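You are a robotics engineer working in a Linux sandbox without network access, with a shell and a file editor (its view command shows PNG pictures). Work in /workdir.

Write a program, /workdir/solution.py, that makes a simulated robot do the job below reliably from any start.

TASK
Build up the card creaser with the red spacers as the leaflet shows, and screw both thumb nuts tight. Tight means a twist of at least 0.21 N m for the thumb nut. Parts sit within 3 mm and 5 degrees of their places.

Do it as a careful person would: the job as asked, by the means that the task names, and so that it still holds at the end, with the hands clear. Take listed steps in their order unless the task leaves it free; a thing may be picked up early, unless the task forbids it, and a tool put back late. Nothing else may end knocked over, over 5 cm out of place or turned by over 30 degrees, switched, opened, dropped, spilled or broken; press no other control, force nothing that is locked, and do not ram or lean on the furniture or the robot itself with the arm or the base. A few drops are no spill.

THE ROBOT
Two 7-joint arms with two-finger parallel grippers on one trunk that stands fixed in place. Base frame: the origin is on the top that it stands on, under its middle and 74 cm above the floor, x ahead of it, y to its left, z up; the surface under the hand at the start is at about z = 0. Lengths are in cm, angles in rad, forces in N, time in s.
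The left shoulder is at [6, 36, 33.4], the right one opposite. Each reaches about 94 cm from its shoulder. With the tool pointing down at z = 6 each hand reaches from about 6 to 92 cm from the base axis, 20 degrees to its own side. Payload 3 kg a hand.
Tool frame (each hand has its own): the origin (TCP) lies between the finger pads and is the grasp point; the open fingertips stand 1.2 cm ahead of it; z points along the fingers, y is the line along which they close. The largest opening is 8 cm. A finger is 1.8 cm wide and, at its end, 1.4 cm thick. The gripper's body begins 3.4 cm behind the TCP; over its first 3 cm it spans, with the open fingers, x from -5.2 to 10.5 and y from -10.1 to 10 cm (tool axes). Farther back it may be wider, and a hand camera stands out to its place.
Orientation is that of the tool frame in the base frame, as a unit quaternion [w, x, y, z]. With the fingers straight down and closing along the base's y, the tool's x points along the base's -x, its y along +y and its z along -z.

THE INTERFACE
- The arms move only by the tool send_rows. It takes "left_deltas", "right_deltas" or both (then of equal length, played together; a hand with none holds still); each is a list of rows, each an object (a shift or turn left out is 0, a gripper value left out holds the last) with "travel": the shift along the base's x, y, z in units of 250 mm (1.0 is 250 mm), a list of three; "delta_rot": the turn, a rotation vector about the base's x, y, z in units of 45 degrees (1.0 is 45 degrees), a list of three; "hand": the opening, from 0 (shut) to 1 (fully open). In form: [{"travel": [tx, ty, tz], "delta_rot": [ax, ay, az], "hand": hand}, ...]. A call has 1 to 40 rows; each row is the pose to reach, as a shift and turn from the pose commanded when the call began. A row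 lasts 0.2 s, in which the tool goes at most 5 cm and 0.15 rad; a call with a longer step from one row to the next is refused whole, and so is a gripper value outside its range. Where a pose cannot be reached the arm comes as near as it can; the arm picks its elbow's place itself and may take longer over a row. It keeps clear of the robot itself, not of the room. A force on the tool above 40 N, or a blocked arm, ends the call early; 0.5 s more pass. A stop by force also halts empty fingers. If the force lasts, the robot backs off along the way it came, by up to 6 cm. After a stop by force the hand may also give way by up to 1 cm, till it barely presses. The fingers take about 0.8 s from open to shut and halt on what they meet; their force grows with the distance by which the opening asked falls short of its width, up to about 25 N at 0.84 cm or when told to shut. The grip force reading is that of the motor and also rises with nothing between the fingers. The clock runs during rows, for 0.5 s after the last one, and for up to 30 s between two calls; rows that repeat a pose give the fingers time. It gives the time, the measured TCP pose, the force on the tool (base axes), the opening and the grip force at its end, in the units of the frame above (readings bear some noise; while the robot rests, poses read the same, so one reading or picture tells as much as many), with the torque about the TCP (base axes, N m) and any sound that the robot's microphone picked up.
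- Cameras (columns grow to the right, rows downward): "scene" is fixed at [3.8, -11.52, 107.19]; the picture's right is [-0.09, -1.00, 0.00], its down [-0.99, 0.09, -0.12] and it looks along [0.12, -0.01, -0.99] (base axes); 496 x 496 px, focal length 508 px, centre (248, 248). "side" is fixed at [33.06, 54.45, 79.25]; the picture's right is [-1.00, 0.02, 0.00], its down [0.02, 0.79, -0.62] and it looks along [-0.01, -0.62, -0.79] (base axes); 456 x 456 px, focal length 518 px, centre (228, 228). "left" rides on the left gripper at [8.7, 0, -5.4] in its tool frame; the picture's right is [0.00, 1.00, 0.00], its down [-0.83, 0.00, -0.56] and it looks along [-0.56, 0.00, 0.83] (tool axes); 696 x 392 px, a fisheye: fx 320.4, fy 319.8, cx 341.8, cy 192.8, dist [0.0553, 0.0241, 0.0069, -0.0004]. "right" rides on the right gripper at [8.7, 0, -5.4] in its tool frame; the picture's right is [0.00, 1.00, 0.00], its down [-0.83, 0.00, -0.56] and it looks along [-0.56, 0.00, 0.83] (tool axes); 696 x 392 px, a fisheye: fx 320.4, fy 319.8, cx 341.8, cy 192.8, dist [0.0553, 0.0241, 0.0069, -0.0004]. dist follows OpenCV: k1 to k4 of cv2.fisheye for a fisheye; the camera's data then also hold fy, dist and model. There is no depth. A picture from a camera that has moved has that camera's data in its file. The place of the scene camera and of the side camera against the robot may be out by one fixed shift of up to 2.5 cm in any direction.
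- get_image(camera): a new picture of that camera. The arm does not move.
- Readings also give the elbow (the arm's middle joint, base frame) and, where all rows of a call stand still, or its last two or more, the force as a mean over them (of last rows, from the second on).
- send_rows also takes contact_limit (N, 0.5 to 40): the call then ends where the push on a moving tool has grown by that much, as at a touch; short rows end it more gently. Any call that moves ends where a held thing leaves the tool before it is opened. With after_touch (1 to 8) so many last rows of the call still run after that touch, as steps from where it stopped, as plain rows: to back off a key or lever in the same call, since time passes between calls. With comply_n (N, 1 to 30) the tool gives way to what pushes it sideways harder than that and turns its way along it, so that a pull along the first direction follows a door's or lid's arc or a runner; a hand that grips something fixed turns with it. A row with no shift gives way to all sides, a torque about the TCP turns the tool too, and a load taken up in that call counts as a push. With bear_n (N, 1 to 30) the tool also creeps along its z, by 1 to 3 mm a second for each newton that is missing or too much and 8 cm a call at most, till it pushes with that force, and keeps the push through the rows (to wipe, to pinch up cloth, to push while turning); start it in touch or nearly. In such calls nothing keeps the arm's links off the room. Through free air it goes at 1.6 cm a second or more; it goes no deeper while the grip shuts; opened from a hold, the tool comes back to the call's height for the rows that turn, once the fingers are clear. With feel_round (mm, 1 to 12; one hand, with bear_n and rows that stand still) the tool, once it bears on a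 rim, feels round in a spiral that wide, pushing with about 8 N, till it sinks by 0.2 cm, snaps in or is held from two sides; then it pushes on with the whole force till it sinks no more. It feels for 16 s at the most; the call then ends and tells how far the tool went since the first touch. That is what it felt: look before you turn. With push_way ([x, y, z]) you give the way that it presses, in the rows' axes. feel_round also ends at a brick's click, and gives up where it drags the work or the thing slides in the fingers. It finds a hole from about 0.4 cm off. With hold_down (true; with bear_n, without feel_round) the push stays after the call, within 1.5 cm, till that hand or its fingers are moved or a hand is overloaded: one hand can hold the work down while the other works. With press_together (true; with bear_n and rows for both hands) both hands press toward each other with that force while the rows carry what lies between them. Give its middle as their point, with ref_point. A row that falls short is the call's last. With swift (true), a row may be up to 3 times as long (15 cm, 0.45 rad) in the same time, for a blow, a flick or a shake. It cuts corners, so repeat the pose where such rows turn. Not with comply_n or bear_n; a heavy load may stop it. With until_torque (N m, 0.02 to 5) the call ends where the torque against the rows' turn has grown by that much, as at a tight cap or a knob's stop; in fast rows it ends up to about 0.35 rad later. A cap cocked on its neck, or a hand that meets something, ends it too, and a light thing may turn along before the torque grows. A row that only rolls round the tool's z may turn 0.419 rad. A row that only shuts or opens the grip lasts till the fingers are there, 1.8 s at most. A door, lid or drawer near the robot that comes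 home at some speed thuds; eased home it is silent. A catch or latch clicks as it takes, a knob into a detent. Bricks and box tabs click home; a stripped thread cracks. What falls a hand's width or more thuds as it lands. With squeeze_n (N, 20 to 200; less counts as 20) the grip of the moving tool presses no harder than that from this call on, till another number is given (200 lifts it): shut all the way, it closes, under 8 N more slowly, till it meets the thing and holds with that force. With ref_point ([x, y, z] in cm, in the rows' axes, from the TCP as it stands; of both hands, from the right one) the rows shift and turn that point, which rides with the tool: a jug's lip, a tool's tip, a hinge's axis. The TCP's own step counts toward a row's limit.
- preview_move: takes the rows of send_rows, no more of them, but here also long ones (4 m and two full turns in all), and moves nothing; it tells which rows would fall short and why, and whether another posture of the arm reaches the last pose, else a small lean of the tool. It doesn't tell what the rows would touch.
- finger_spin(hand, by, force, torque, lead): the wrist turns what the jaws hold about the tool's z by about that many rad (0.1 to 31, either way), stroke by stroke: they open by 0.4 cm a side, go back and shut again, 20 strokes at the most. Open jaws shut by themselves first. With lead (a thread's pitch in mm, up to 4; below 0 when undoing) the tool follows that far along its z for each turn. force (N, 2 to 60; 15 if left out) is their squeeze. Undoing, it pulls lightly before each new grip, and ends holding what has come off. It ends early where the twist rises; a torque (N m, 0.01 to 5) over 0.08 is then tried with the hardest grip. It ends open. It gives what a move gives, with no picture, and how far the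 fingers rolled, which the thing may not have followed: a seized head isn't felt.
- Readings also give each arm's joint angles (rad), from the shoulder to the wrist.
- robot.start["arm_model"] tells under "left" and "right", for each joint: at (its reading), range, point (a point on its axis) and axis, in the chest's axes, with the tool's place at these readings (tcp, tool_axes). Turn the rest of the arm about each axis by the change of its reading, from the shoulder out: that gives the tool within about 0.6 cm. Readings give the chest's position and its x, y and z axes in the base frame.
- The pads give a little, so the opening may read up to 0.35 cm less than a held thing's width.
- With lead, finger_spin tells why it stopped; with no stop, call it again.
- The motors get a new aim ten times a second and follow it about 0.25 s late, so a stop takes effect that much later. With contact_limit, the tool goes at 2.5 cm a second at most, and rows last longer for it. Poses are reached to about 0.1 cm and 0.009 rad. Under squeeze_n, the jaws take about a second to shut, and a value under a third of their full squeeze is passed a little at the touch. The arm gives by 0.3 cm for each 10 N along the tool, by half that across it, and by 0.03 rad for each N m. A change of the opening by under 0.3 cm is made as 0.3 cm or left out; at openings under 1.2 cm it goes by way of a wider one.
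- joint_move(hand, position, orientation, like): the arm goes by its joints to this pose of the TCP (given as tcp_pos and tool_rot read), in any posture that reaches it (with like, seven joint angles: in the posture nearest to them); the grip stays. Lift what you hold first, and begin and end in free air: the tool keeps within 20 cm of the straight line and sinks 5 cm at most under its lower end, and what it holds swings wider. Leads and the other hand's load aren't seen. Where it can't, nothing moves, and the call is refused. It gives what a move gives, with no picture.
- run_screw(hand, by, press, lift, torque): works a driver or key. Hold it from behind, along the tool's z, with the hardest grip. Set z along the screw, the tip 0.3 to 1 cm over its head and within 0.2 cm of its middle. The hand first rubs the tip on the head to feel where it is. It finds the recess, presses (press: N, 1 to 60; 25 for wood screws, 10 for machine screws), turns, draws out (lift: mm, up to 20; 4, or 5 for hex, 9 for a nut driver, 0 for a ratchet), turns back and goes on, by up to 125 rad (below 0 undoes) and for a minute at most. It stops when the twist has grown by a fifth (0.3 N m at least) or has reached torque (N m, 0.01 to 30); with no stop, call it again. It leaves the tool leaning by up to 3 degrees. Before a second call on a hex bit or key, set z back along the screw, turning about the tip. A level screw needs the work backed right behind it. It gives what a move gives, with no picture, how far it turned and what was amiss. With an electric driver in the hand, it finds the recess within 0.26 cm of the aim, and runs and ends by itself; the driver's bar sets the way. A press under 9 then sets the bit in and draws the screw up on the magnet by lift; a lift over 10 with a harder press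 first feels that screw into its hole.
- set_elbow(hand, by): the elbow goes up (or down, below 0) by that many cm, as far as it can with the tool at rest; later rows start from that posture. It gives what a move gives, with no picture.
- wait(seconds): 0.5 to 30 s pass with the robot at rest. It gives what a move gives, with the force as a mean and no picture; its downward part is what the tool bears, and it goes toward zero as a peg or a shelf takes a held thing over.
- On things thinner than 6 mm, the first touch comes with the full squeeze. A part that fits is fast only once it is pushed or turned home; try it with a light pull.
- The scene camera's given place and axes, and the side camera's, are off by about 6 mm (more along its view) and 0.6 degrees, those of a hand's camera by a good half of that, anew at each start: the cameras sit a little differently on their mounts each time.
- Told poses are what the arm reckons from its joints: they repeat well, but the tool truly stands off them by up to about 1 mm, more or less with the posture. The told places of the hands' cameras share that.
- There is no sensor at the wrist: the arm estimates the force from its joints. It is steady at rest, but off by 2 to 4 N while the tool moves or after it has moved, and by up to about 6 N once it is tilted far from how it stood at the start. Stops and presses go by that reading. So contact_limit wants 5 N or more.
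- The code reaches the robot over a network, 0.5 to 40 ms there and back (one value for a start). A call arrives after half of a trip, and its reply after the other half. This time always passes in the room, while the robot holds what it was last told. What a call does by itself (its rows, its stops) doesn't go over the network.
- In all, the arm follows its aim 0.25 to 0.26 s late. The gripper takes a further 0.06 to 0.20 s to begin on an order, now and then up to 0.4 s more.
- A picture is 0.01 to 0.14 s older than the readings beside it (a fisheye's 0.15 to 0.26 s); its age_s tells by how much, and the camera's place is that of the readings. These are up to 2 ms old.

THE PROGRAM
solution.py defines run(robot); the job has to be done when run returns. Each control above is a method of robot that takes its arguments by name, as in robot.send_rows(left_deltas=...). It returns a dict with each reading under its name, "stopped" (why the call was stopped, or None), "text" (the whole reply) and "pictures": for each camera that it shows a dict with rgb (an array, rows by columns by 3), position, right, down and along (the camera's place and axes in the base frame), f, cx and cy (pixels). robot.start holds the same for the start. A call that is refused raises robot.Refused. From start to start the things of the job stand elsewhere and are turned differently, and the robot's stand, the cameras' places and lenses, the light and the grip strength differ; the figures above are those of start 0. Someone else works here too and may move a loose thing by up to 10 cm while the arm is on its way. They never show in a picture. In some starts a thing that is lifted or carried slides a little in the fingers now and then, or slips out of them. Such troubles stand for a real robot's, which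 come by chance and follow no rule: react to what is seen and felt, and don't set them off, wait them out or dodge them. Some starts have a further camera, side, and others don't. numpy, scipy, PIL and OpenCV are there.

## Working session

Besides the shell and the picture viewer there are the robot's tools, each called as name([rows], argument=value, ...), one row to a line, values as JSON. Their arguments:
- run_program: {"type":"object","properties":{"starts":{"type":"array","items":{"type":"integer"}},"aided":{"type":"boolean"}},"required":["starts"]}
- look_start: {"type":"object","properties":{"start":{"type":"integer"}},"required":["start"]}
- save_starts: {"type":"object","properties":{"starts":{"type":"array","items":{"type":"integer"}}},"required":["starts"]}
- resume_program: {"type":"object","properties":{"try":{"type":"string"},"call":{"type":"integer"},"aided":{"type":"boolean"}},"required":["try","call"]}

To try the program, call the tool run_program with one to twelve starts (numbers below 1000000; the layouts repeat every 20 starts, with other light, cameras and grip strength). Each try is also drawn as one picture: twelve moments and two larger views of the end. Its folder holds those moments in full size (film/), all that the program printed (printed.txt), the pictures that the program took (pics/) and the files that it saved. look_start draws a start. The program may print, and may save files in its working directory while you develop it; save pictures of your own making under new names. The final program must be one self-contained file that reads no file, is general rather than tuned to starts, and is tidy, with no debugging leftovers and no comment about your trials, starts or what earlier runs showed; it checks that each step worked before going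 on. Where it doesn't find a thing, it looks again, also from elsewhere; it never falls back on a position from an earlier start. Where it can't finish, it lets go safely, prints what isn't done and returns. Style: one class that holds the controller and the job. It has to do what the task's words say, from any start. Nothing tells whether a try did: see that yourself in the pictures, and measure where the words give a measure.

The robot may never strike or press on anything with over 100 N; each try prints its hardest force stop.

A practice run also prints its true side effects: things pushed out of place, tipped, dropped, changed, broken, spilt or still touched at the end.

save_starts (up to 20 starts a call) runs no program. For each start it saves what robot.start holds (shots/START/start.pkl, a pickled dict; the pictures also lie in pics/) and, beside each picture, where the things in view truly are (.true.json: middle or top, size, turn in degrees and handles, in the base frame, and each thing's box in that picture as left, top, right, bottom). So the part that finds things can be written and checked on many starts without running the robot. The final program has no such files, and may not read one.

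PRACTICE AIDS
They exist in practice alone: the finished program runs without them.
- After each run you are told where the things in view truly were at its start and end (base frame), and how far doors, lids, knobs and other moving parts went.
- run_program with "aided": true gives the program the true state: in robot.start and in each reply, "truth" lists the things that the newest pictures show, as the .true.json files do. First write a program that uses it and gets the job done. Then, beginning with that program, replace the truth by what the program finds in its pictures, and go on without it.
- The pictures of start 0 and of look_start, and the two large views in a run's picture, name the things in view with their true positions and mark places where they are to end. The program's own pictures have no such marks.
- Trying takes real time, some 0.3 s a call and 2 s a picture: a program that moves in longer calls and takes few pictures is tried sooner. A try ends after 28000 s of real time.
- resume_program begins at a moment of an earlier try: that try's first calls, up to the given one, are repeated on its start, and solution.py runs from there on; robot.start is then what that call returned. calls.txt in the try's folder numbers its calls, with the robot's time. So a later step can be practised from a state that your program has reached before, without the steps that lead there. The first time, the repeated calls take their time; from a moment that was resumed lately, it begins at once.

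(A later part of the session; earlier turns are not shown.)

```bash
cd /workdir; diff solution.py final3.py && echo same; wc -l solution.py; ls runs | tail -15
```

```text
same
1484 solution.py
046_start60
046_start75
046_start97
047_start192
047_start193
047_start194
047_start195
047_start196
047_start197
047_start198
047_start199
047_start200
047_start201
047_start202
047_start203
```

```bash
cd /workdir; for s in 196 199 201 203; do echo == $s; cat runs/047_start$s/printed.txt | head -70; done
```

```text
== 196
Setback: the collar slipped out of the fingers.
Setback: the wheel slipped out of the fingers.
Setback: the collar slipped out of the fingers.
Setback: no hand gets at a collar.
Setback: no hand gets at a collar.
Setback: no hand gets at a collar.
Setback: no hand gets at a collar.
Setback: no hand gets at a collar.
Setback: no hand gets at a collar.
Setback: no hand gets at a collar.
Setback: no hand gets at a collar.
Setback: no hand gets at a collar.
Setback: no hand gets at a collar.
Setback: no hand gets at a collar.
Not done: collar, bridge, nut, nut
== 199
Setback: the wheel is no longer where it was.
Setback: the collar is no longer where it was.
Setback: no hand gets at a collar.
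Setback: the collar is no longer where it was.
Setback: the collar is no longer where it was.
The creaser is built and both nuts are tight.
== 201
Setback: the roller is not between the fingers.
Setback: the bridge is no longer where it was.
Setback: the bridge is no longer where it was.
Setback: the bridge is no longer where it was.
The creaser is built and both nuts are tight.
== 203
Setback: the roller is not between the fingers.
Setback: the bridge is no longer where it was.
Setback: the bridge is no longer where it was.
The creaser is built and both nuts are tight.
```

```bash
cd /workdir; cat solution.py | sed -n 1,520p
```

```text
"""Builds up the card creaser as its leaflet shows and tightens both thumb nuts.

Lengths are in cm, angles in rad and forces in N, all in the robot's base frame.
"""
from collections import namedtuple
from contextlib import suppress
from itertools import islice, product
from types import SimpleNamespace as Record

import cv2
import numpy as np
from scipy.optimize import least_squares
from scipy.spatial.transform import Rotation

# The leaflet's steps: what goes on the shaft at the yellow dot and on the one at the black dot.
STEPS = [("collar", "collar"), ("wheel", "roller"), ("spacer", "spacer"), ("wheel", "roller"),
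         ("collar", "collar"), ("bridge",), ("nut", "nut")]

# Half the width between the jaws, half the length, height, radii of end face and bore, height of the grip, colour.
KINDS = {
    "collar": Record(radius=1.4, reach=1.4, height=1.2, rim=1.38, bore=0.76, grip=1.35, colour="steel"),
    "wheel": Record(radius=2.8, reach=2.8, height=1.6, rim=2.55, bore=0.76, grip=1.35, colour="yellow"),
    "roller": Record(radius=2.8, reach=2.8, height=1.6, rim=2.78, bore=0.76, grip=1.35, colour="black"),
    "spacer": Record(radius=1.3, reach=1.3, height=4.8, rim=1.29, bore=0.72, grip=4.2, colour="red"),
    "short spacer": Record(radius=1.3, reach=1.3, height=3.2, rim=1.29, bore=0.72, grip=2.6, colour="blue"),
    "bridge": Record(radius=1.5, reach=4.7, height=1.0, rim=1.5, bore=0.46, grip=1.35, colour="green"),
    "nut": Record(radius=1.4, reach=1.4, height=1.8, rim=1.36, bore=0.42, grip=1.7, colour="yellow"),
}
# The turned parts' upper halves, as radius and height from the bore outward.
PROFILES = {
    "collar": [(0.72, 0.48), (0.84, 0.6), (1.34, 0.6), (1.4, 0.54)],
    "wheel": [(0.72, 0.68), (0.84, 0.8), (2.44, 0.8), (2.5, 0.74), (2.5, 0.21), (2.8, 0.01)],
    "roller": [(0.72, 0.68), (0.84, 0.8), (2.68, 0.8), (2.8, 0.68)],
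    "spacer": [(0.72, 2.28), (0.84, 2.4), (1.24, 2.4), (1.3, 2.34)],
    "short spacer": [(0.72, 1.48), (0.84, 1.6), (1.24, 1.6), (1.3, 1.54)],
    "nut": [(0.4, 0.89), (0.41, 0.9), (1.3, 0.9), (1.36, 0.82)],
}
THREAD = Record(pitch_mm=1.25, roll=36, twist=0.26, squeeze=30, stroke=1.1)

# The creaser's base in its own frame: y runs from the black dot's shaft to the yellow dot's.
PLATE = np.array([4.905, 7.40, 1.4])
SHAFT_Y = 2.85
SHAFT_SHOULDER, SHAFT_TIP = 11.7, 13.6
DOT = Record(x=-3.895, radius=0.59)
SCREW = Record(y=8.67, z=0.72, radius=0.495)
LEAFLET = Record(half_width=21.0, height=26.5, lean=0.55)
# The walls behind the leaflet and to the right of the base, each in the form of a very large ball.
WALL = Record(behind=20.0, right=64.0, radius=1000.0)
WORK_RADIUS = 60

# The gripper as boxes in the tool frame (x, y, z from and to): palm, motor, camera, camera stalk.
HAND_BOXES = np.array([[-2.2, 2.2, -10.2, 10.2, -10.5, -3.4], [-5.2, -2.0, -1.9, 1.9, -8.0, -4.1],
                       [6.6, 10.7, -1.9, 1.9, -7.6, -3.3], [2.0, 8.0, -0.8, 0.8, -10.0, -5.5]])
CORNERS = np.array([corner for box in HAND_BOXES for corner in product(*box.reshape(3, 2))])
PAD = Record(ahead=1.2, half_width=0.9)
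# How far down a part's side the pads must reach: on a creasing wheel, past its ridge.
LEAST_BITE, WHEEL_BITE = 0.55, 1.05
# A finger's thickness, with the stretch of the tool's z over which it holds.
FINGER = [(1.4, -0.7, 1.2), (2.0, -2.0, -0.7), (2.6, -3.4, -2.0)]
# How much wider than a part the jaws open, how wide at most, and how far off its width they may read when shut.
JAW_PLAY, WIDEST, WIDTH_SLACK = 1.0, 8.0, 0.65
BRIDGE_HOLDS = [0, -1.5, 1.5, -3, 3]
# How far a fit may shift and turn a part: about the axes of the tool that holds it, and when it has fallen.
IN_PADS = [0.2, 0.05, 0.2, 0, 0.1, 0]
ANY_POSE = [0.3, 0.3, 0.3, 0.2, 0.2, 0.2]
APPROACH = 7.0
# How far the robot keeps a hand off the foot and the column of its own arm and of the other one.
OWN_GUARD, OTHER_GUARD = (2.0, 1.8), (2.8, 4.2)
# What a search for a grip goes through: the tool's leans and number of headings, its shifts off a round part's middle
# and above the table, the elbow's swings, the jaws' offsets to one side and their skews against the bridge. pinch is
# how far short of a round part's widest place the pads may end, least the room to spare toward things and guards.
Search = namedtuple("Search", "tilts headings shifts lifts swings asides skews pinch least",
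                    defaults=(np.radians([0, -20, -10, 12, 24, 35, 45]), 24, [0], [0], [0], [0], [0], 0, (0, 0)))
FROM_ABOVE = Search(tilts=[0.0], least=(0, 0.6))
FINE_SEARCH = Search(tilts=np.radians([0, -24, -21, -18, -14, -10, -5, 8, 16, 24, 32, 40, 45, 48, 51, 60]), headings=48,
                     shifts=[0, 0.45, -0.45, 0.7], lifts=[0, 0.25, 0.5], least=(0, -0.6))
WIDER_SEARCHES = [Search(), FINE_SEARCH, Search(swings=[0.5, -0.5, 1, -1])]
LAST_SEARCHES = [FINE_SEARCH._replace(least=(-0.25, -1.2), **more) for more in [
    {"swings": [0, 0.5, -0.5]},
    {"asides": [1, -1, 0.5, -0.5]},
    {"skews": [0.3, -0.3, 0.55, -0.55, 0.75, -0.75]},
    {"shifts": [1.15, -1.15, -1.3], "pinch": 0.5, "asides": [0, 1, -1, 0.5, -0.5]}]]
AMPLE_GAP = 0.5
# The leans in which the tool sets a part down, and how far a part may lean then and still come to rest as meant.
RELEASE_TILTS, SAFE_LEAN = np.radians(np.arange(-27, 56)), np.radians(19)
# The ways in which a part can rest, the best first. Only a nut has a wrong way up: its thread does not catch then.
STANDING, LYING, UPSIDE_DOWN = range(3)
SIDE = {"left": 1, "right": -1}
UP = np.array([0.0, 0.0, 1.0])

# Poses of the left hand (x, y, z, yaw and tilt in degrees); the right hand takes their mirror images.
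PARK = (37, 44, 46, 0, 0)
OPEN_AIR = (32, 8, 30, 0, 0)
LOOKOUTS = [(36, 24, 34, 0, 20), (26, 6, 34, -180, 10), (20, -8, 34, -90, 20)]
MORE_LOOKOUTS = [(13, -9, 34, -90, 10), (42, 2, 36, 0, 25), (40, 40, 34, -180, 5)]
# Places of the tool beside the base, in its own x and y, from which its camera still has the base in view.
VIEW_SHIFTS = np.array([(0, 0), (6, 0), (0, 6), (0, -6), (6, 6), (6, -6), (12, 0), (6, 12), (6, -12)])

# The table as a grid of cells for plan views, and the least step in colour that counts as an edge.
CELL = 0.2
GRID = np.stack(np.meshgrid(np.arange(-6, 68, CELL), np.arange(-64, 64, CELL), indexing="ij"), -1)
EDGE_CONTRAST = 0.09
CREASE = 0.5
# The least merit of a part in a survey, from close by and on its seat.
LEAST_MERIT, CLOSE_MERIT, SEAT_MERIT = 0.6, 0.45, 0.33
# The rank of a fallen part from which on it needs no further look.
SURE_RANK = 0.65
# The least answer to a stencil, and what is taken off the rank for a propped pose.
COLOUR_DOUBTS, STEEL_DOUBTS = (0.3, 0.03), (0.12, 0.09)

# Where to try a part next that does not go on its shaft, in the tool's x and y.
NUDGES = [(0, 0), (0, 0), (0.15, 0), (-0.15, 0), (0, 0.15), (0, -0.15), (0.3, 0), (-0.3, 0)]
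FITTING_PUSH = 9
TRIES = 12


class Setback(Exception):
    """A step did not work out as planned."""


class Refusal(Setback):
    """A move cannot be made."""


class CreaserBuilder:
    """The controller and the job."""

    def __init__(self, robot):
        self.robot = robot
        self.state = dict(robot.start)
        self.arms = robot.start["arm_model"]
        self.chest = np.array(robot.start["chest position"], float)
        self.commanded = {hand: self.pose(hand) for hand in SIDE}
        self.mounts = {hand: np.zeros(6) for hand in SIDE}
        self.parts = []
        self.base = None
        self.leaflet = None
        self.seats = []
        self.aims = {}
        self.held = None
        self.last_kind = None
        self.turned_down = []
        self.phantoms = []
        self.in_doubt = True
        self.setbacks = 0
        self.parked = {hand: self.parked_arm(hand) for hand in SIDE}

    # ---------------------------------------------------------------- geometry

    @staticmethod
    def turn(axis, angle):
        """Rotation matrices about a vector, for one angle or an array of them."""
        return Rotation.from_rotvec(np.multiply.outer(angle, np.asarray(axis, float))).as_matrix()

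    @classmethod
    def tool_axes(cls, yaw, tilt=0.0):
        """The tool pointing down, leant about its closing line (camera side up) and turned about z."""
        return cls.turn(UP, yaw) @ cls.turn([0, 1, 0], tilt) @ np.diag([-1.0, 1.0, -1.0])

    @staticmethod
    def heading(direction):
        return np.arctan2(direction[..., 1], direction[..., 0])

    # ---------------------------------------------------------------- the arms' model

    def forward(self, hand, joints):
        """Points and axes of all joints, and the tool's pose, for each row of joint angles."""
        arm = self.arms[hand]
        axes = np.tile(np.eye(3), (len(joints), 1, 1))
        origin = np.tile(self.chest, (len(joints), 1))
        points, lines = [], []
        for point, line, angle in zip(np.array(arm["point"]), np.array(arm["axis"]), (joints - arm["at"]).T):
            points.append(axes @ point + origin)
            lines.append(axes @ line)
            axes = axes @ self.turn(line / np.linalg.norm(line), angle)
            origin = points[-1] - axes @ point
        return (np.stack(points, 1), np.stack(lines, 1), axes @ arm["tcp"] + origin,
                axes @ np.transpose(arm["tool_axes"]))

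    def inverse(self, hand, places, axes, swing=0.0, start=None):
        """Joint angles for tool poses with the elbow swung out by a set angle, and which of them are reached."""
        low, high = np.transpose(self.arms[hand]["range"]) + [[0.06], [-0.06]]
        if start is None:
            bearing = self.heading(places - 20 * axes[:, :, 2] - self.forward(hand, np.zeros((1, 7)))[0][0, 1])
            roll = SIDE[hand] * (self.heading(axes[:, :, 1]) - np.pi / 2 - bearing)
            start = np.tile([0.0, 0.3, 0.0, 2.2, 0.0, 1.0, 0.0], (len(places), 1))
            start[:, 0] = -SIDE[hand] * bearing
            start[:, 2] = swing
            start[:, 6] = (roll + 1.25 * np.pi) % (2 * np.pi) - 1.25 * np.pi
        joints = start
        for _ in range(20):
            points, lines, tcp, tool = self.forward(hand, joints)
            error = np.hstack([(places - tcp) / 30, Rotation.from_matrix(axes @ tool.swapaxes(1, 2)).as_rotvec()])
            if np.abs(error).max() < 1e-4:
                break
            rates = np.concatenate([np.cross(lines, tcp[:, None] - points) / 30, lines], 2)
            rates[:, 2] = 0
            step = (rates @ np.linalg.solve(rates.swapaxes(1, 2) @ rates + 1e-3 * np.eye(6), error[..., None]))[..., 0]
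            joints = np.clip(joints + step / np.maximum(1, np.abs(step).max(1, keepdims=True) / 0.5), low, high)
        return joints, np.linalg.norm(error, axis=1) < 3e-3

    def arm_balls(self, hand, joints):
        """Balls (x, y, z, radius) that cover an arm: six for the upper arm, then elbow to wrist, then the hand."""
        points, lines, tcp, tool = self.forward(hand, joints)
        shoulder, upper, elbow, wrist = points[:, 1], points[:, 2], points[:, 3], points[:, 4]
        forearm = lines[:, 4] * np.sign(np.sum(lines[:, 4] * (wrist - elbow), 1, keepdims=True))
        balls = [(shoulder + k * lines[:, 1], 6) for k in (-7, 0, 7)]
        balls += [(shoulder + k * (upper - shoulder), 6) for k in (0.25, 0.5, 0.75)]
        balls += [(elbow + k * lines[:, 3], 6) for k in (-5.5, 0, 5.5)]
        balls += [(wrist - back * forearm - SIDE[hand] * aside * lines[:, 5], radius) for back, aside, radius in
                  [(32, 0, 6), (26, 0, 6), (20, 0, 6), (14, 6, 4.5), (7, 8.5, 4.5), (0, 8, 5.5), (0, 0, 5.3)]]
        balls += [(tcp + tool @ place, radius) for place, radius in
                  [([0, 0, -25.2], 4.5), ([0, 0, -20.7], 5), ([0, 0, -14.5], 4.8), ([-4.5, 4.5, -12.5], 3),
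                   ([0, 0, -2], 11)]]
        return np.stack([np.c_[centre, np.full(len(joints), radius)] for centre, radius in balls], 1)

    def parked_arm(self, hand):
        place, axes = self.post(hand, PARK)
        return self.arm_balls(hand, self.inverse(hand, place[None], axes[None])[0])[0]

    @staticmethod
    def trunk_balls(hand=None, share=1.0):
        """Balls that cover the camera post and the arms' feet, with a share of the guard that a hand must keep."""
        balls = [(0, 0, z, radius) for z, radius in [(0.5, 4.5), (2, 4.5), (3.5, 4.6), (7, 2.6)]]
        balls += [(x, y, 9.65, 1) for x in np.arange(6.3, -8, -1) for y in (-1.75, -0.9, 0, 0.9, 1.75)
                  if x > 5 or abs(y) > 1]
        balls += [(-0.37 * k, 0, 10 + k, 2.7 if k < 12 else 4.5) for k in range(0, 70, 4)]
        for arm, y in zip(SIDE, (36, -36)):
            foot, column = (0, 0) if hand is None else OWN_GUARD if arm == hand else OTHER_GUARD
            feet = [(6, y, 1, 7.5), (6, y, 7, 6.8), (-2, y, 6, 6.5)]
            feet += [(x, y + aside, 1.5, 6) for x in (-3, 2) for aside in (-3.5, 3.5)]
            balls += [(*place, radius + share * foot) for *place, radius in feet]
            balls += [(6, y, z, 6 + share * column) for z in (14, 20, 26, 33)]
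        return np.array(balls, float)

    @staticmethod
    def box_gap(places, axes, boxes, balls):
        """For each tool pose, the least distance from boxes in the tool frame to any ball."""
        local = ((balls[:, :3] - places[:, None]) @ axes).astype(np.float32)
        gaps = [np.linalg.norm(np.maximum(np.maximum(box[0::2] - local, local - box[1::2]), 0), axis=2)
                for box in np.asarray(boxes, np.float32)]
        return (np.min(gaps, 0) - balls[:, 3]).min(1, initial=np.inf)

    @staticmethod
    def finger_boxes(opening):
        return [[-0.95, 0.95, *sorted([side * opening / 2, side * (opening / 2 + thick)]), back, front]
                for side in (1, -1) for thick, back, front in FINGER]

    def hand_gap(self, places, axes, opening, balls):
        """The room that the gripper has to spare beyond its margins, for each tool pose."""
        return np.minimum(self.box_gap(places, axes, HAND_BOXES, balls) - 0.4,
                          2 * (self.box_gap(places, axes, self.finger_boxes(opening), balls) - 0.1))

    def arm_gap(self, hand, joints, balls):
        """The room that the arm has to spare from elbow to wrist, for each row of joint angles."""
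        arm = self.arm_balls(hand, joints)[:, 6:-1]
        gaps = np.linalg.norm(arm[:, :, None, :3] - balls[:, :3], axis=3) - arm[:, :, None, 3] - balls[:, 3]
        return np.minimum(gaps.min((1, 2)), (arm[..., 2] - arm[..., 3]).min(1)) - 0.5

    # ---------------------------------------------------------------- moving

    @staticmethod
    def other(hand):
        return "right" if hand == "left" else "left"

    def call(self, control, **arguments):
        try:
            reply = getattr(self.robot, control)(**arguments)
        except self.robot.Refused as refusal:
            raise Refusal(f"the robot refused {control}: {refusal}") from None
        self.state.update(reply)
        if self.held is not None and "left the tool" in (reply.get("stopped") or ""):
            self.commanded[self.held.hand] = self.pose(self.held.hand)
            raise self.loss()
        return reply

    def loss(self):
        """Notes that the held part is gone, and takes the hand off the shaft if it is over one."""
        kind, hand = self.held.kind, self.held.hand
        self.in_doubt = True
        self.let_go()
        if min(np.linalg.norm((self.pose(hand)[0] - self.shaft(side))[:2]) for side in (0, 1)) < 3.5:
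            self.rise(hand)
        return Setback(f"the {kind} slipped out of the fingers")

    def pose(self, hand):
        w, x, y, z = self.state[hand + "_tool_rot"]
        return np.array(self.state[hand + "_tcp_pos"], float), Rotation.from_quat([x, y, z, w]).as_matrix()

    def joints(self, hand):
        return np.array(self.state[hand + "_joint angles"], float)

    def opening(self, hand):
        return self.state[hand + "_opening"]

    def rows(self, hand, place, axes=None, step=2.5, roll=0.12):
        """Rows that lead in a straight line from the pose last commanded to a new one."""
        origin, tool = self.commanded[hand]
        turn = np.zeros(3) if axes is None else Rotation.from_matrix(axes @ tool.T).as_rotvec()
        angle = np.linalg.norm(turn) + 1e-9
        count = min(40, int(max(np.linalg.norm(place - origin) / step, angle / roll)) + 1)
        return [{"travel": ((place - origin) * k / count / 25).tolist(),
                 "delta_rot": (turn * min(1, roll * k / angle) / (np.pi / 4)).tolist()} for k in range(1, count + 1)]

    def move(self, hand, place, axes=None, step=2.5, roll=0.12, **options):
        """Moves in a straight line and returns why the move was stopped, if it was."""
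        rows = self.rows(hand, place, axes, step, roll)
        stopped = self.call("send_rows", **{hand + "_deltas": rows}, **options)["stopped"]
        self.note_command(hand, place, self.commanded[hand][1] if axes is None else axes, stopped)
        return stopped

    def preview(self, hand, rows):
        return self.call("preview_move", **{hand + "_deltas": rows})["text"]

    def note_command(self, hand, place, axes, stopped):
        """Keeps the commanded pose, which the arm follows more steadily than corrections from its readings."""
        arrived = not stopped and np.linalg.norm(self.pose(hand)[0] - place) < 0.4
        self.commanded[hand] = (place, axes) if arrived else self.pose(hand)

    def set_jaws(self, hand, opening):
        self.call("send_rows", **{hand + "_deltas": [{"hand": float(np.clip(opening / WIDEST, 0, 1))}]})

    def swing_to(self, hand, joints, place=None, axes=None):
        """Goes by the joints, in legs short enough to stay on the path that was checked. A knock uses up tries."""
        start = self.joints(hand)
        legs = int(np.abs(joints - start)[:6].max() / 0.8) + 1
        for leg, like in enumerate(np.linspace(start, joints, legs + 1)[1:], 1):
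            tcp, tool = (value[0] for value in self.forward(hand, like[None])[2:])
            if leg == legs and place is not None:
                tcp, tool = place, axes
            x, y, z, w = Rotation.from_matrix(tool).as_quat().tolist()
            stopped = self.call("joint_move", hand=hand, position=tcp.tolist(), orientation=[w, x, y, z],
                                like=like.tolist())["stopped"]
            self.note_command(hand, tcp, tool, stopped)
            if stopped:
                self.in_doubt = True
                self.setbacks += TRIES // 3
                raise Setback(f"the {hand} arm met something on its way")

    def obstacles(self, hand, room, other_arm):
        """What a hand has to keep clear of, and what its arm has to."""
        return [np.vstack([room, self.trunk_balls(hand, share), other_arm + [0, 0, 0, share * OTHER_GUARD[1]]])
                for share in (1, 0.45)]

    def routes(self, hand, joints, place, axes):
        """Lists of postures on clear ways to a pose: directly, or up and toward the open, across and down again."""
        other = self.other(hand)
        for_hand, for_arm = self.obstacles(hand, self.room_balls(), self.arm_balls(other, self.joints(other)[None])[0])
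        boxes = [*HAND_BOXES, *self.finger_boxes(self.opening(hand)), *self.load_boxes(hand)]
        origin, tool = self.pose(hand)
        ends, places = np.array([self.joints(hand), joints]), np.array([origin, place])
        narrow = []
        for pull, height in product((0, 0.35, 0.7), (0, 14, 22, 30, 38)):
            raised = places + pull * (self.post(hand, OPEN_AIR)[0] - places) * [1, 1, 0]
            raised[:, 2] = np.maximum(raised[:, 2], height)
            above, reached = self.inverse(hand, raised, np.array([tool, axes]), start=ends)
            postures = [ends[0], *above[reached & (np.linalg.norm(raised - places, axis=1) > 1)], ends[1]]
            path = np.vstack([np.linspace(a, b, int(np.abs(b - a).max() / 0.06) + 2)
                              for a, b in zip(postures, postures[1:])])
            tcp, tools = self.forward(hand, path)[2:]
            gaps = np.minimum.reduce([self.box_gap(tcp, tools, boxes, for_hand), self.arm_gap(hand, path, for_arm),
                                      tcp[:, 2] - (5 if self.leaflet else LEAFLET.height + 2)])
            apart = np.minimum(*[np.linalg.norm((tcp - end)[:, :2], axis=1) for end in (tcp[0], tcp[-1])])
            spare = (gaps - np.minimum(2, min(gaps[0], gaps[-1], 1.0) - 0.3 + 0.25 * apart)).min()
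            if spare >= 0:
                yield postures[1:]
            elif gaps.min() > min(gaps[0], gaps[-1], 0.6) - 0.3:
                narrow.append((spare, postures[1:]))
        for _, postures in sorted(narrow, key=lambda way: -way[0]):
            yield postures

    def travel(self, hand, place, axes, joints=None):
        """Takes the tool through free air to a pose, by another way if the robot refuses one."""
        if joints is None:
            (joints,), (reached,) = self.inverse(hand, place[None], axes[None])
            if not reached:
                raise Setback(f"the {hand} hand does not reach {np.round(place)}")
        for skipped in (0, 1, 3, 6):
            postures = next(islice(self.routes(hand, joints, place, axes), skipped, None), None)
            if postures is None:
                break
            try:
                for posture in postures[:-1]:
                    self.swing_to(hand, posture)
                self.swing_to(hand, joints, place, axes)
            except Refusal:
                continue
            if np.linalg.norm(self.pose(hand)[0] - place) < 1:
                return
        raise Refusal(f"the {hand} arm has no clear way to {np.round(place)}")

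    def post(self, hand, post):
        """One of the fixed poses for parking and looking, on a hand's own side."""
        x, y, z, yaw, tilt = post
        return np.array([x, SIDE[hand] * y, z], float), self.tool_axes(np.radians(SIDE[hand] * yaw), np.radians(tilt))

    def take_post(self, hand, post):
        place, axes = self.post(hand, post)
        here, tool = self.pose(hand)
        if np.linalg.norm(here - place) > 0.5 or np.abs(tool - axes).max() > 0.05:
            self.travel(hand, place, axes)

    def make_way_for(self, hand):
        self.take_post(self.other(hand), PARK)

    def park(self):
        for hand in sorted(SIDE, key=lambda hand: -SIDE[hand] * self.pose(hand)[0][1]):
            self.take_post(hand, PARK)

    # ---------------------------------------------------------------- seeing

    def look(self, hand):
        """A picture from a hand's camera, taken at rest."""
        self.call("wait", seconds=0.5)
        return self.view_of(hand, self.call("get_image", camera=hand)["pictures"][hand])

    @staticmethod
    def view_of(hand, picture):
        """A picture scaled so that the grey table comes out as 1 in every channel, with its camera."""
        image = picture["rgb"].astype(np.float32)
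        pixels = image[::4, ::4].reshape(-1, 3)
        grey = pixels[(np.ptp(pixels, axis=1) < 0.22 * pixels.max(1)) & (pixels.max(1) > 0.5 * np.median(pixels))]
        axes = Rotation.from_matrix(np.transpose([picture["right"], picture["down"], picture["along"]])).as_matrix()
        return Record(hand=hand, lens=picture, image=image / np.median(grey if len(grey) else pixels + 1, 0),
                      origin=np.array(picture["position"], float), axes=axes)

    def eye(self, view):
        """Where the camera truly was, given the measured error of its mount."""
        mount = self.mounts[view.hand]
        return view.origin + view.axes @ mount[:3], view.axes @ self.turn(mount[3:], 1.0)

    def project(self, view, points):
        origin, axes = self.eye(view)
        local, lens = (points - origin) @ axes, view.lens
        off_axis = np.hypot(local[..., 0], local[..., 1]) + 1e-9
        angle = np.minimum(np.arctan2(off_axis, local[..., 2]), 1.5)
        scale = angle * np.polyval([*lens["dist"][::-1], 1], angle * angle) / off_axis
        return local[..., :2] * scale[..., None] * [lens["f"], lens["fy"]] + [lens["cx"], lens["cy"]]

    @staticmethod
    def sample(image, pixels):
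        return cv2.remap(image, pixels.astype(np.float32), None, cv2.INTER_LINEAR, borderMode=cv2.BORDER_REPLICATE)

    @staticmethod
    def inside(view, pixels, margin=3):
        return np.all((pixels > margin) & (pixels < np.array(view.image.shape[1::-1]) - 1 - margin), axis=-1)

    @staticmethod
    def likeness(image, colour):
        """How well each pixel has a colour, from 0 to 1. Steel is grey, so it goes by brightness."""
        red, green, blue = np.moveaxis(image, -1, 0)
        light = (red + green + blue) / 3 + 0.1
        tint = (np.maximum(np.maximum(red, green), blue) - np.minimum(np.minimum(red, green), blue)) / light
        if colour == "steel":
            return np.clip(np.log(light) + 0.7, 0, 1.2)
        if colour == "grey":
            return np.clip(2.5 - 7 * tint, 0, 1)
        if colour == "black":
            return np.clip(3.5 - 5 * light, 0, 1) * np.clip(2.5 - 7 * tint, 0, 1)
        excess, full = {"yellow": (np.minimum(red - blue, 1.6 * (green - blue)), 0.7), "red": (red - 1.6 * green, 0.5),
                        "blue": (blue - red, 0.7), "green": (np.minimum(green - red, 2 * (green - blue)), 0.3)}[colour]
        return np.clip(1.5 * excess / light / full - 0.3, 0, 1)

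    @staticmethod
    def ring_edges(centre, radius, faces=((0, 1), (0, 1)), count=36):
        """A level circle: points, tangents, and the normals of the two faces that meet there (outward, upward)."""
        angles = np.arange(count) * 2 * np.pi / count
        outward = np.c_[np.cos(angles), np.sin(angles), np.zeros(count)]
        normals = [out * outward + up * UP for out, up in faces]
        return np.hstack([centre + radius * outward, np.cross(UP, outward), *normals])

    @staticmethod
    def box_edges(half_x, half_y, height):
        """The long edges of a box's top and foot, in the same form."""
        edges = []
        for outward, along in [((1, 0, 0), (0, 1, 0)), ((0, 1, 0), (1, 0, 0))]:
            for side in (1, -1):
                size = np.array([half_x, half_y, 0])
                for share in np.linspace(-0.88, 0.88, int(1.5 * size @ along) + 6):
                    point = size * (side * np.array(outward) + share * np.array(along))
                    edges += [[*point + level * height / 2 * UP, *along, *level * UP, *side * np.array(outward)]
                              for level in (1, -1)]
        return np.array(edges)

    def outline(self, kind):
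        """The edges of a part or of the base about its middle, and how much each counts where it is no silhouette."""
        if kind == "base":
            rim = self.box_edges(*PLATE)
            marks = [([DOT.x, y, PLATE[2] / 2], DOT.radius) for y in (SHAFT_Y, -SHAFT_Y)]
            marks += [([0, y, SCREW.z - PLATE[2] / 2], SCREW.radius) for y in (SCREW.y, -SCREW.y)]
            groups = [(rim[rim[:, 2] > 0], 0)] + [(self.ring_edges(*mark, count=14), 1) for mark in marks]
        elif kind == "bridge":
            shape = KINDS[kind]
            groups = [(self.box_edges(shape.reach, shape.radius, shape.height), CREASE)]
            groups += [(self.ring_edges([x, 0, shape.height / 2], shape.bore, count=14), 1)
                       for x in (SHAFT_Y, -SHAFT_Y)]
        else:
            half = np.array(PROFILES[kind])
            corners = np.vstack([half, half[::-1] * [1, -1]])
            normals = (np.roll(corners, -1, 0) - corners)[:, ::-1] * [-1, 1]
            groups = [(self.ring_edges(z * UP, radius, (normals[k - 1], normals[k]), 48 if radius > 1 else 24), CREASE)
                      for k, (radius, z) in enumerate(corners)]
            for z in np.linspace(-0.75, 0.75, int(5 * half[-1, 1])) * half[-1, 1]:
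                wall = self.ring_edges(z * UP, half[-1, 0], ((1, 0), (1, 0)), 72)
                outward, sideways = wall[:, 6:9], wall[:, 3:6] * np.tan(np.pi / 72)
                groups.append((np.c_[wall[:, :3], np.tile(UP, (72, 1)), outward + sideways, outward - sideways], 0))
        edges = np.vstack([np.c_[edges, np.full(len(edges), counts)] for edges, counts in groups])
        return Record(kind=kind, edges=edges)

    def visible_edges(self, outline, eye):
        """The points of an outline that the body itself does not hide from an eye, and how much each counts."""
        edges = outline.edges
        facing = [np.sum((eye - edges[:, :3]) * edges[:, k:k + 3], 1) > 0 for k in (6, 9)]
        counts = np.where(facing[0] ^ facing[1], 1, (facing[0] & facing[1]) * edges[:, 12])
        edges, counts = edges[counts > 0], counts[counts > 0]
        if outline.kind in PROFILES:
            rays = eye - edges[:, :3]
            rays /= np.linalg.norm(rays, axis=1, keepdims=True)
            points = edges[:, None, :3] + np.geomspace(0.08, 5, 14)[:, None] * rays[:, None]
            radius, z = np.hypot(points[..., 0], points[..., 1]), np.abs(points[..., 2])
```

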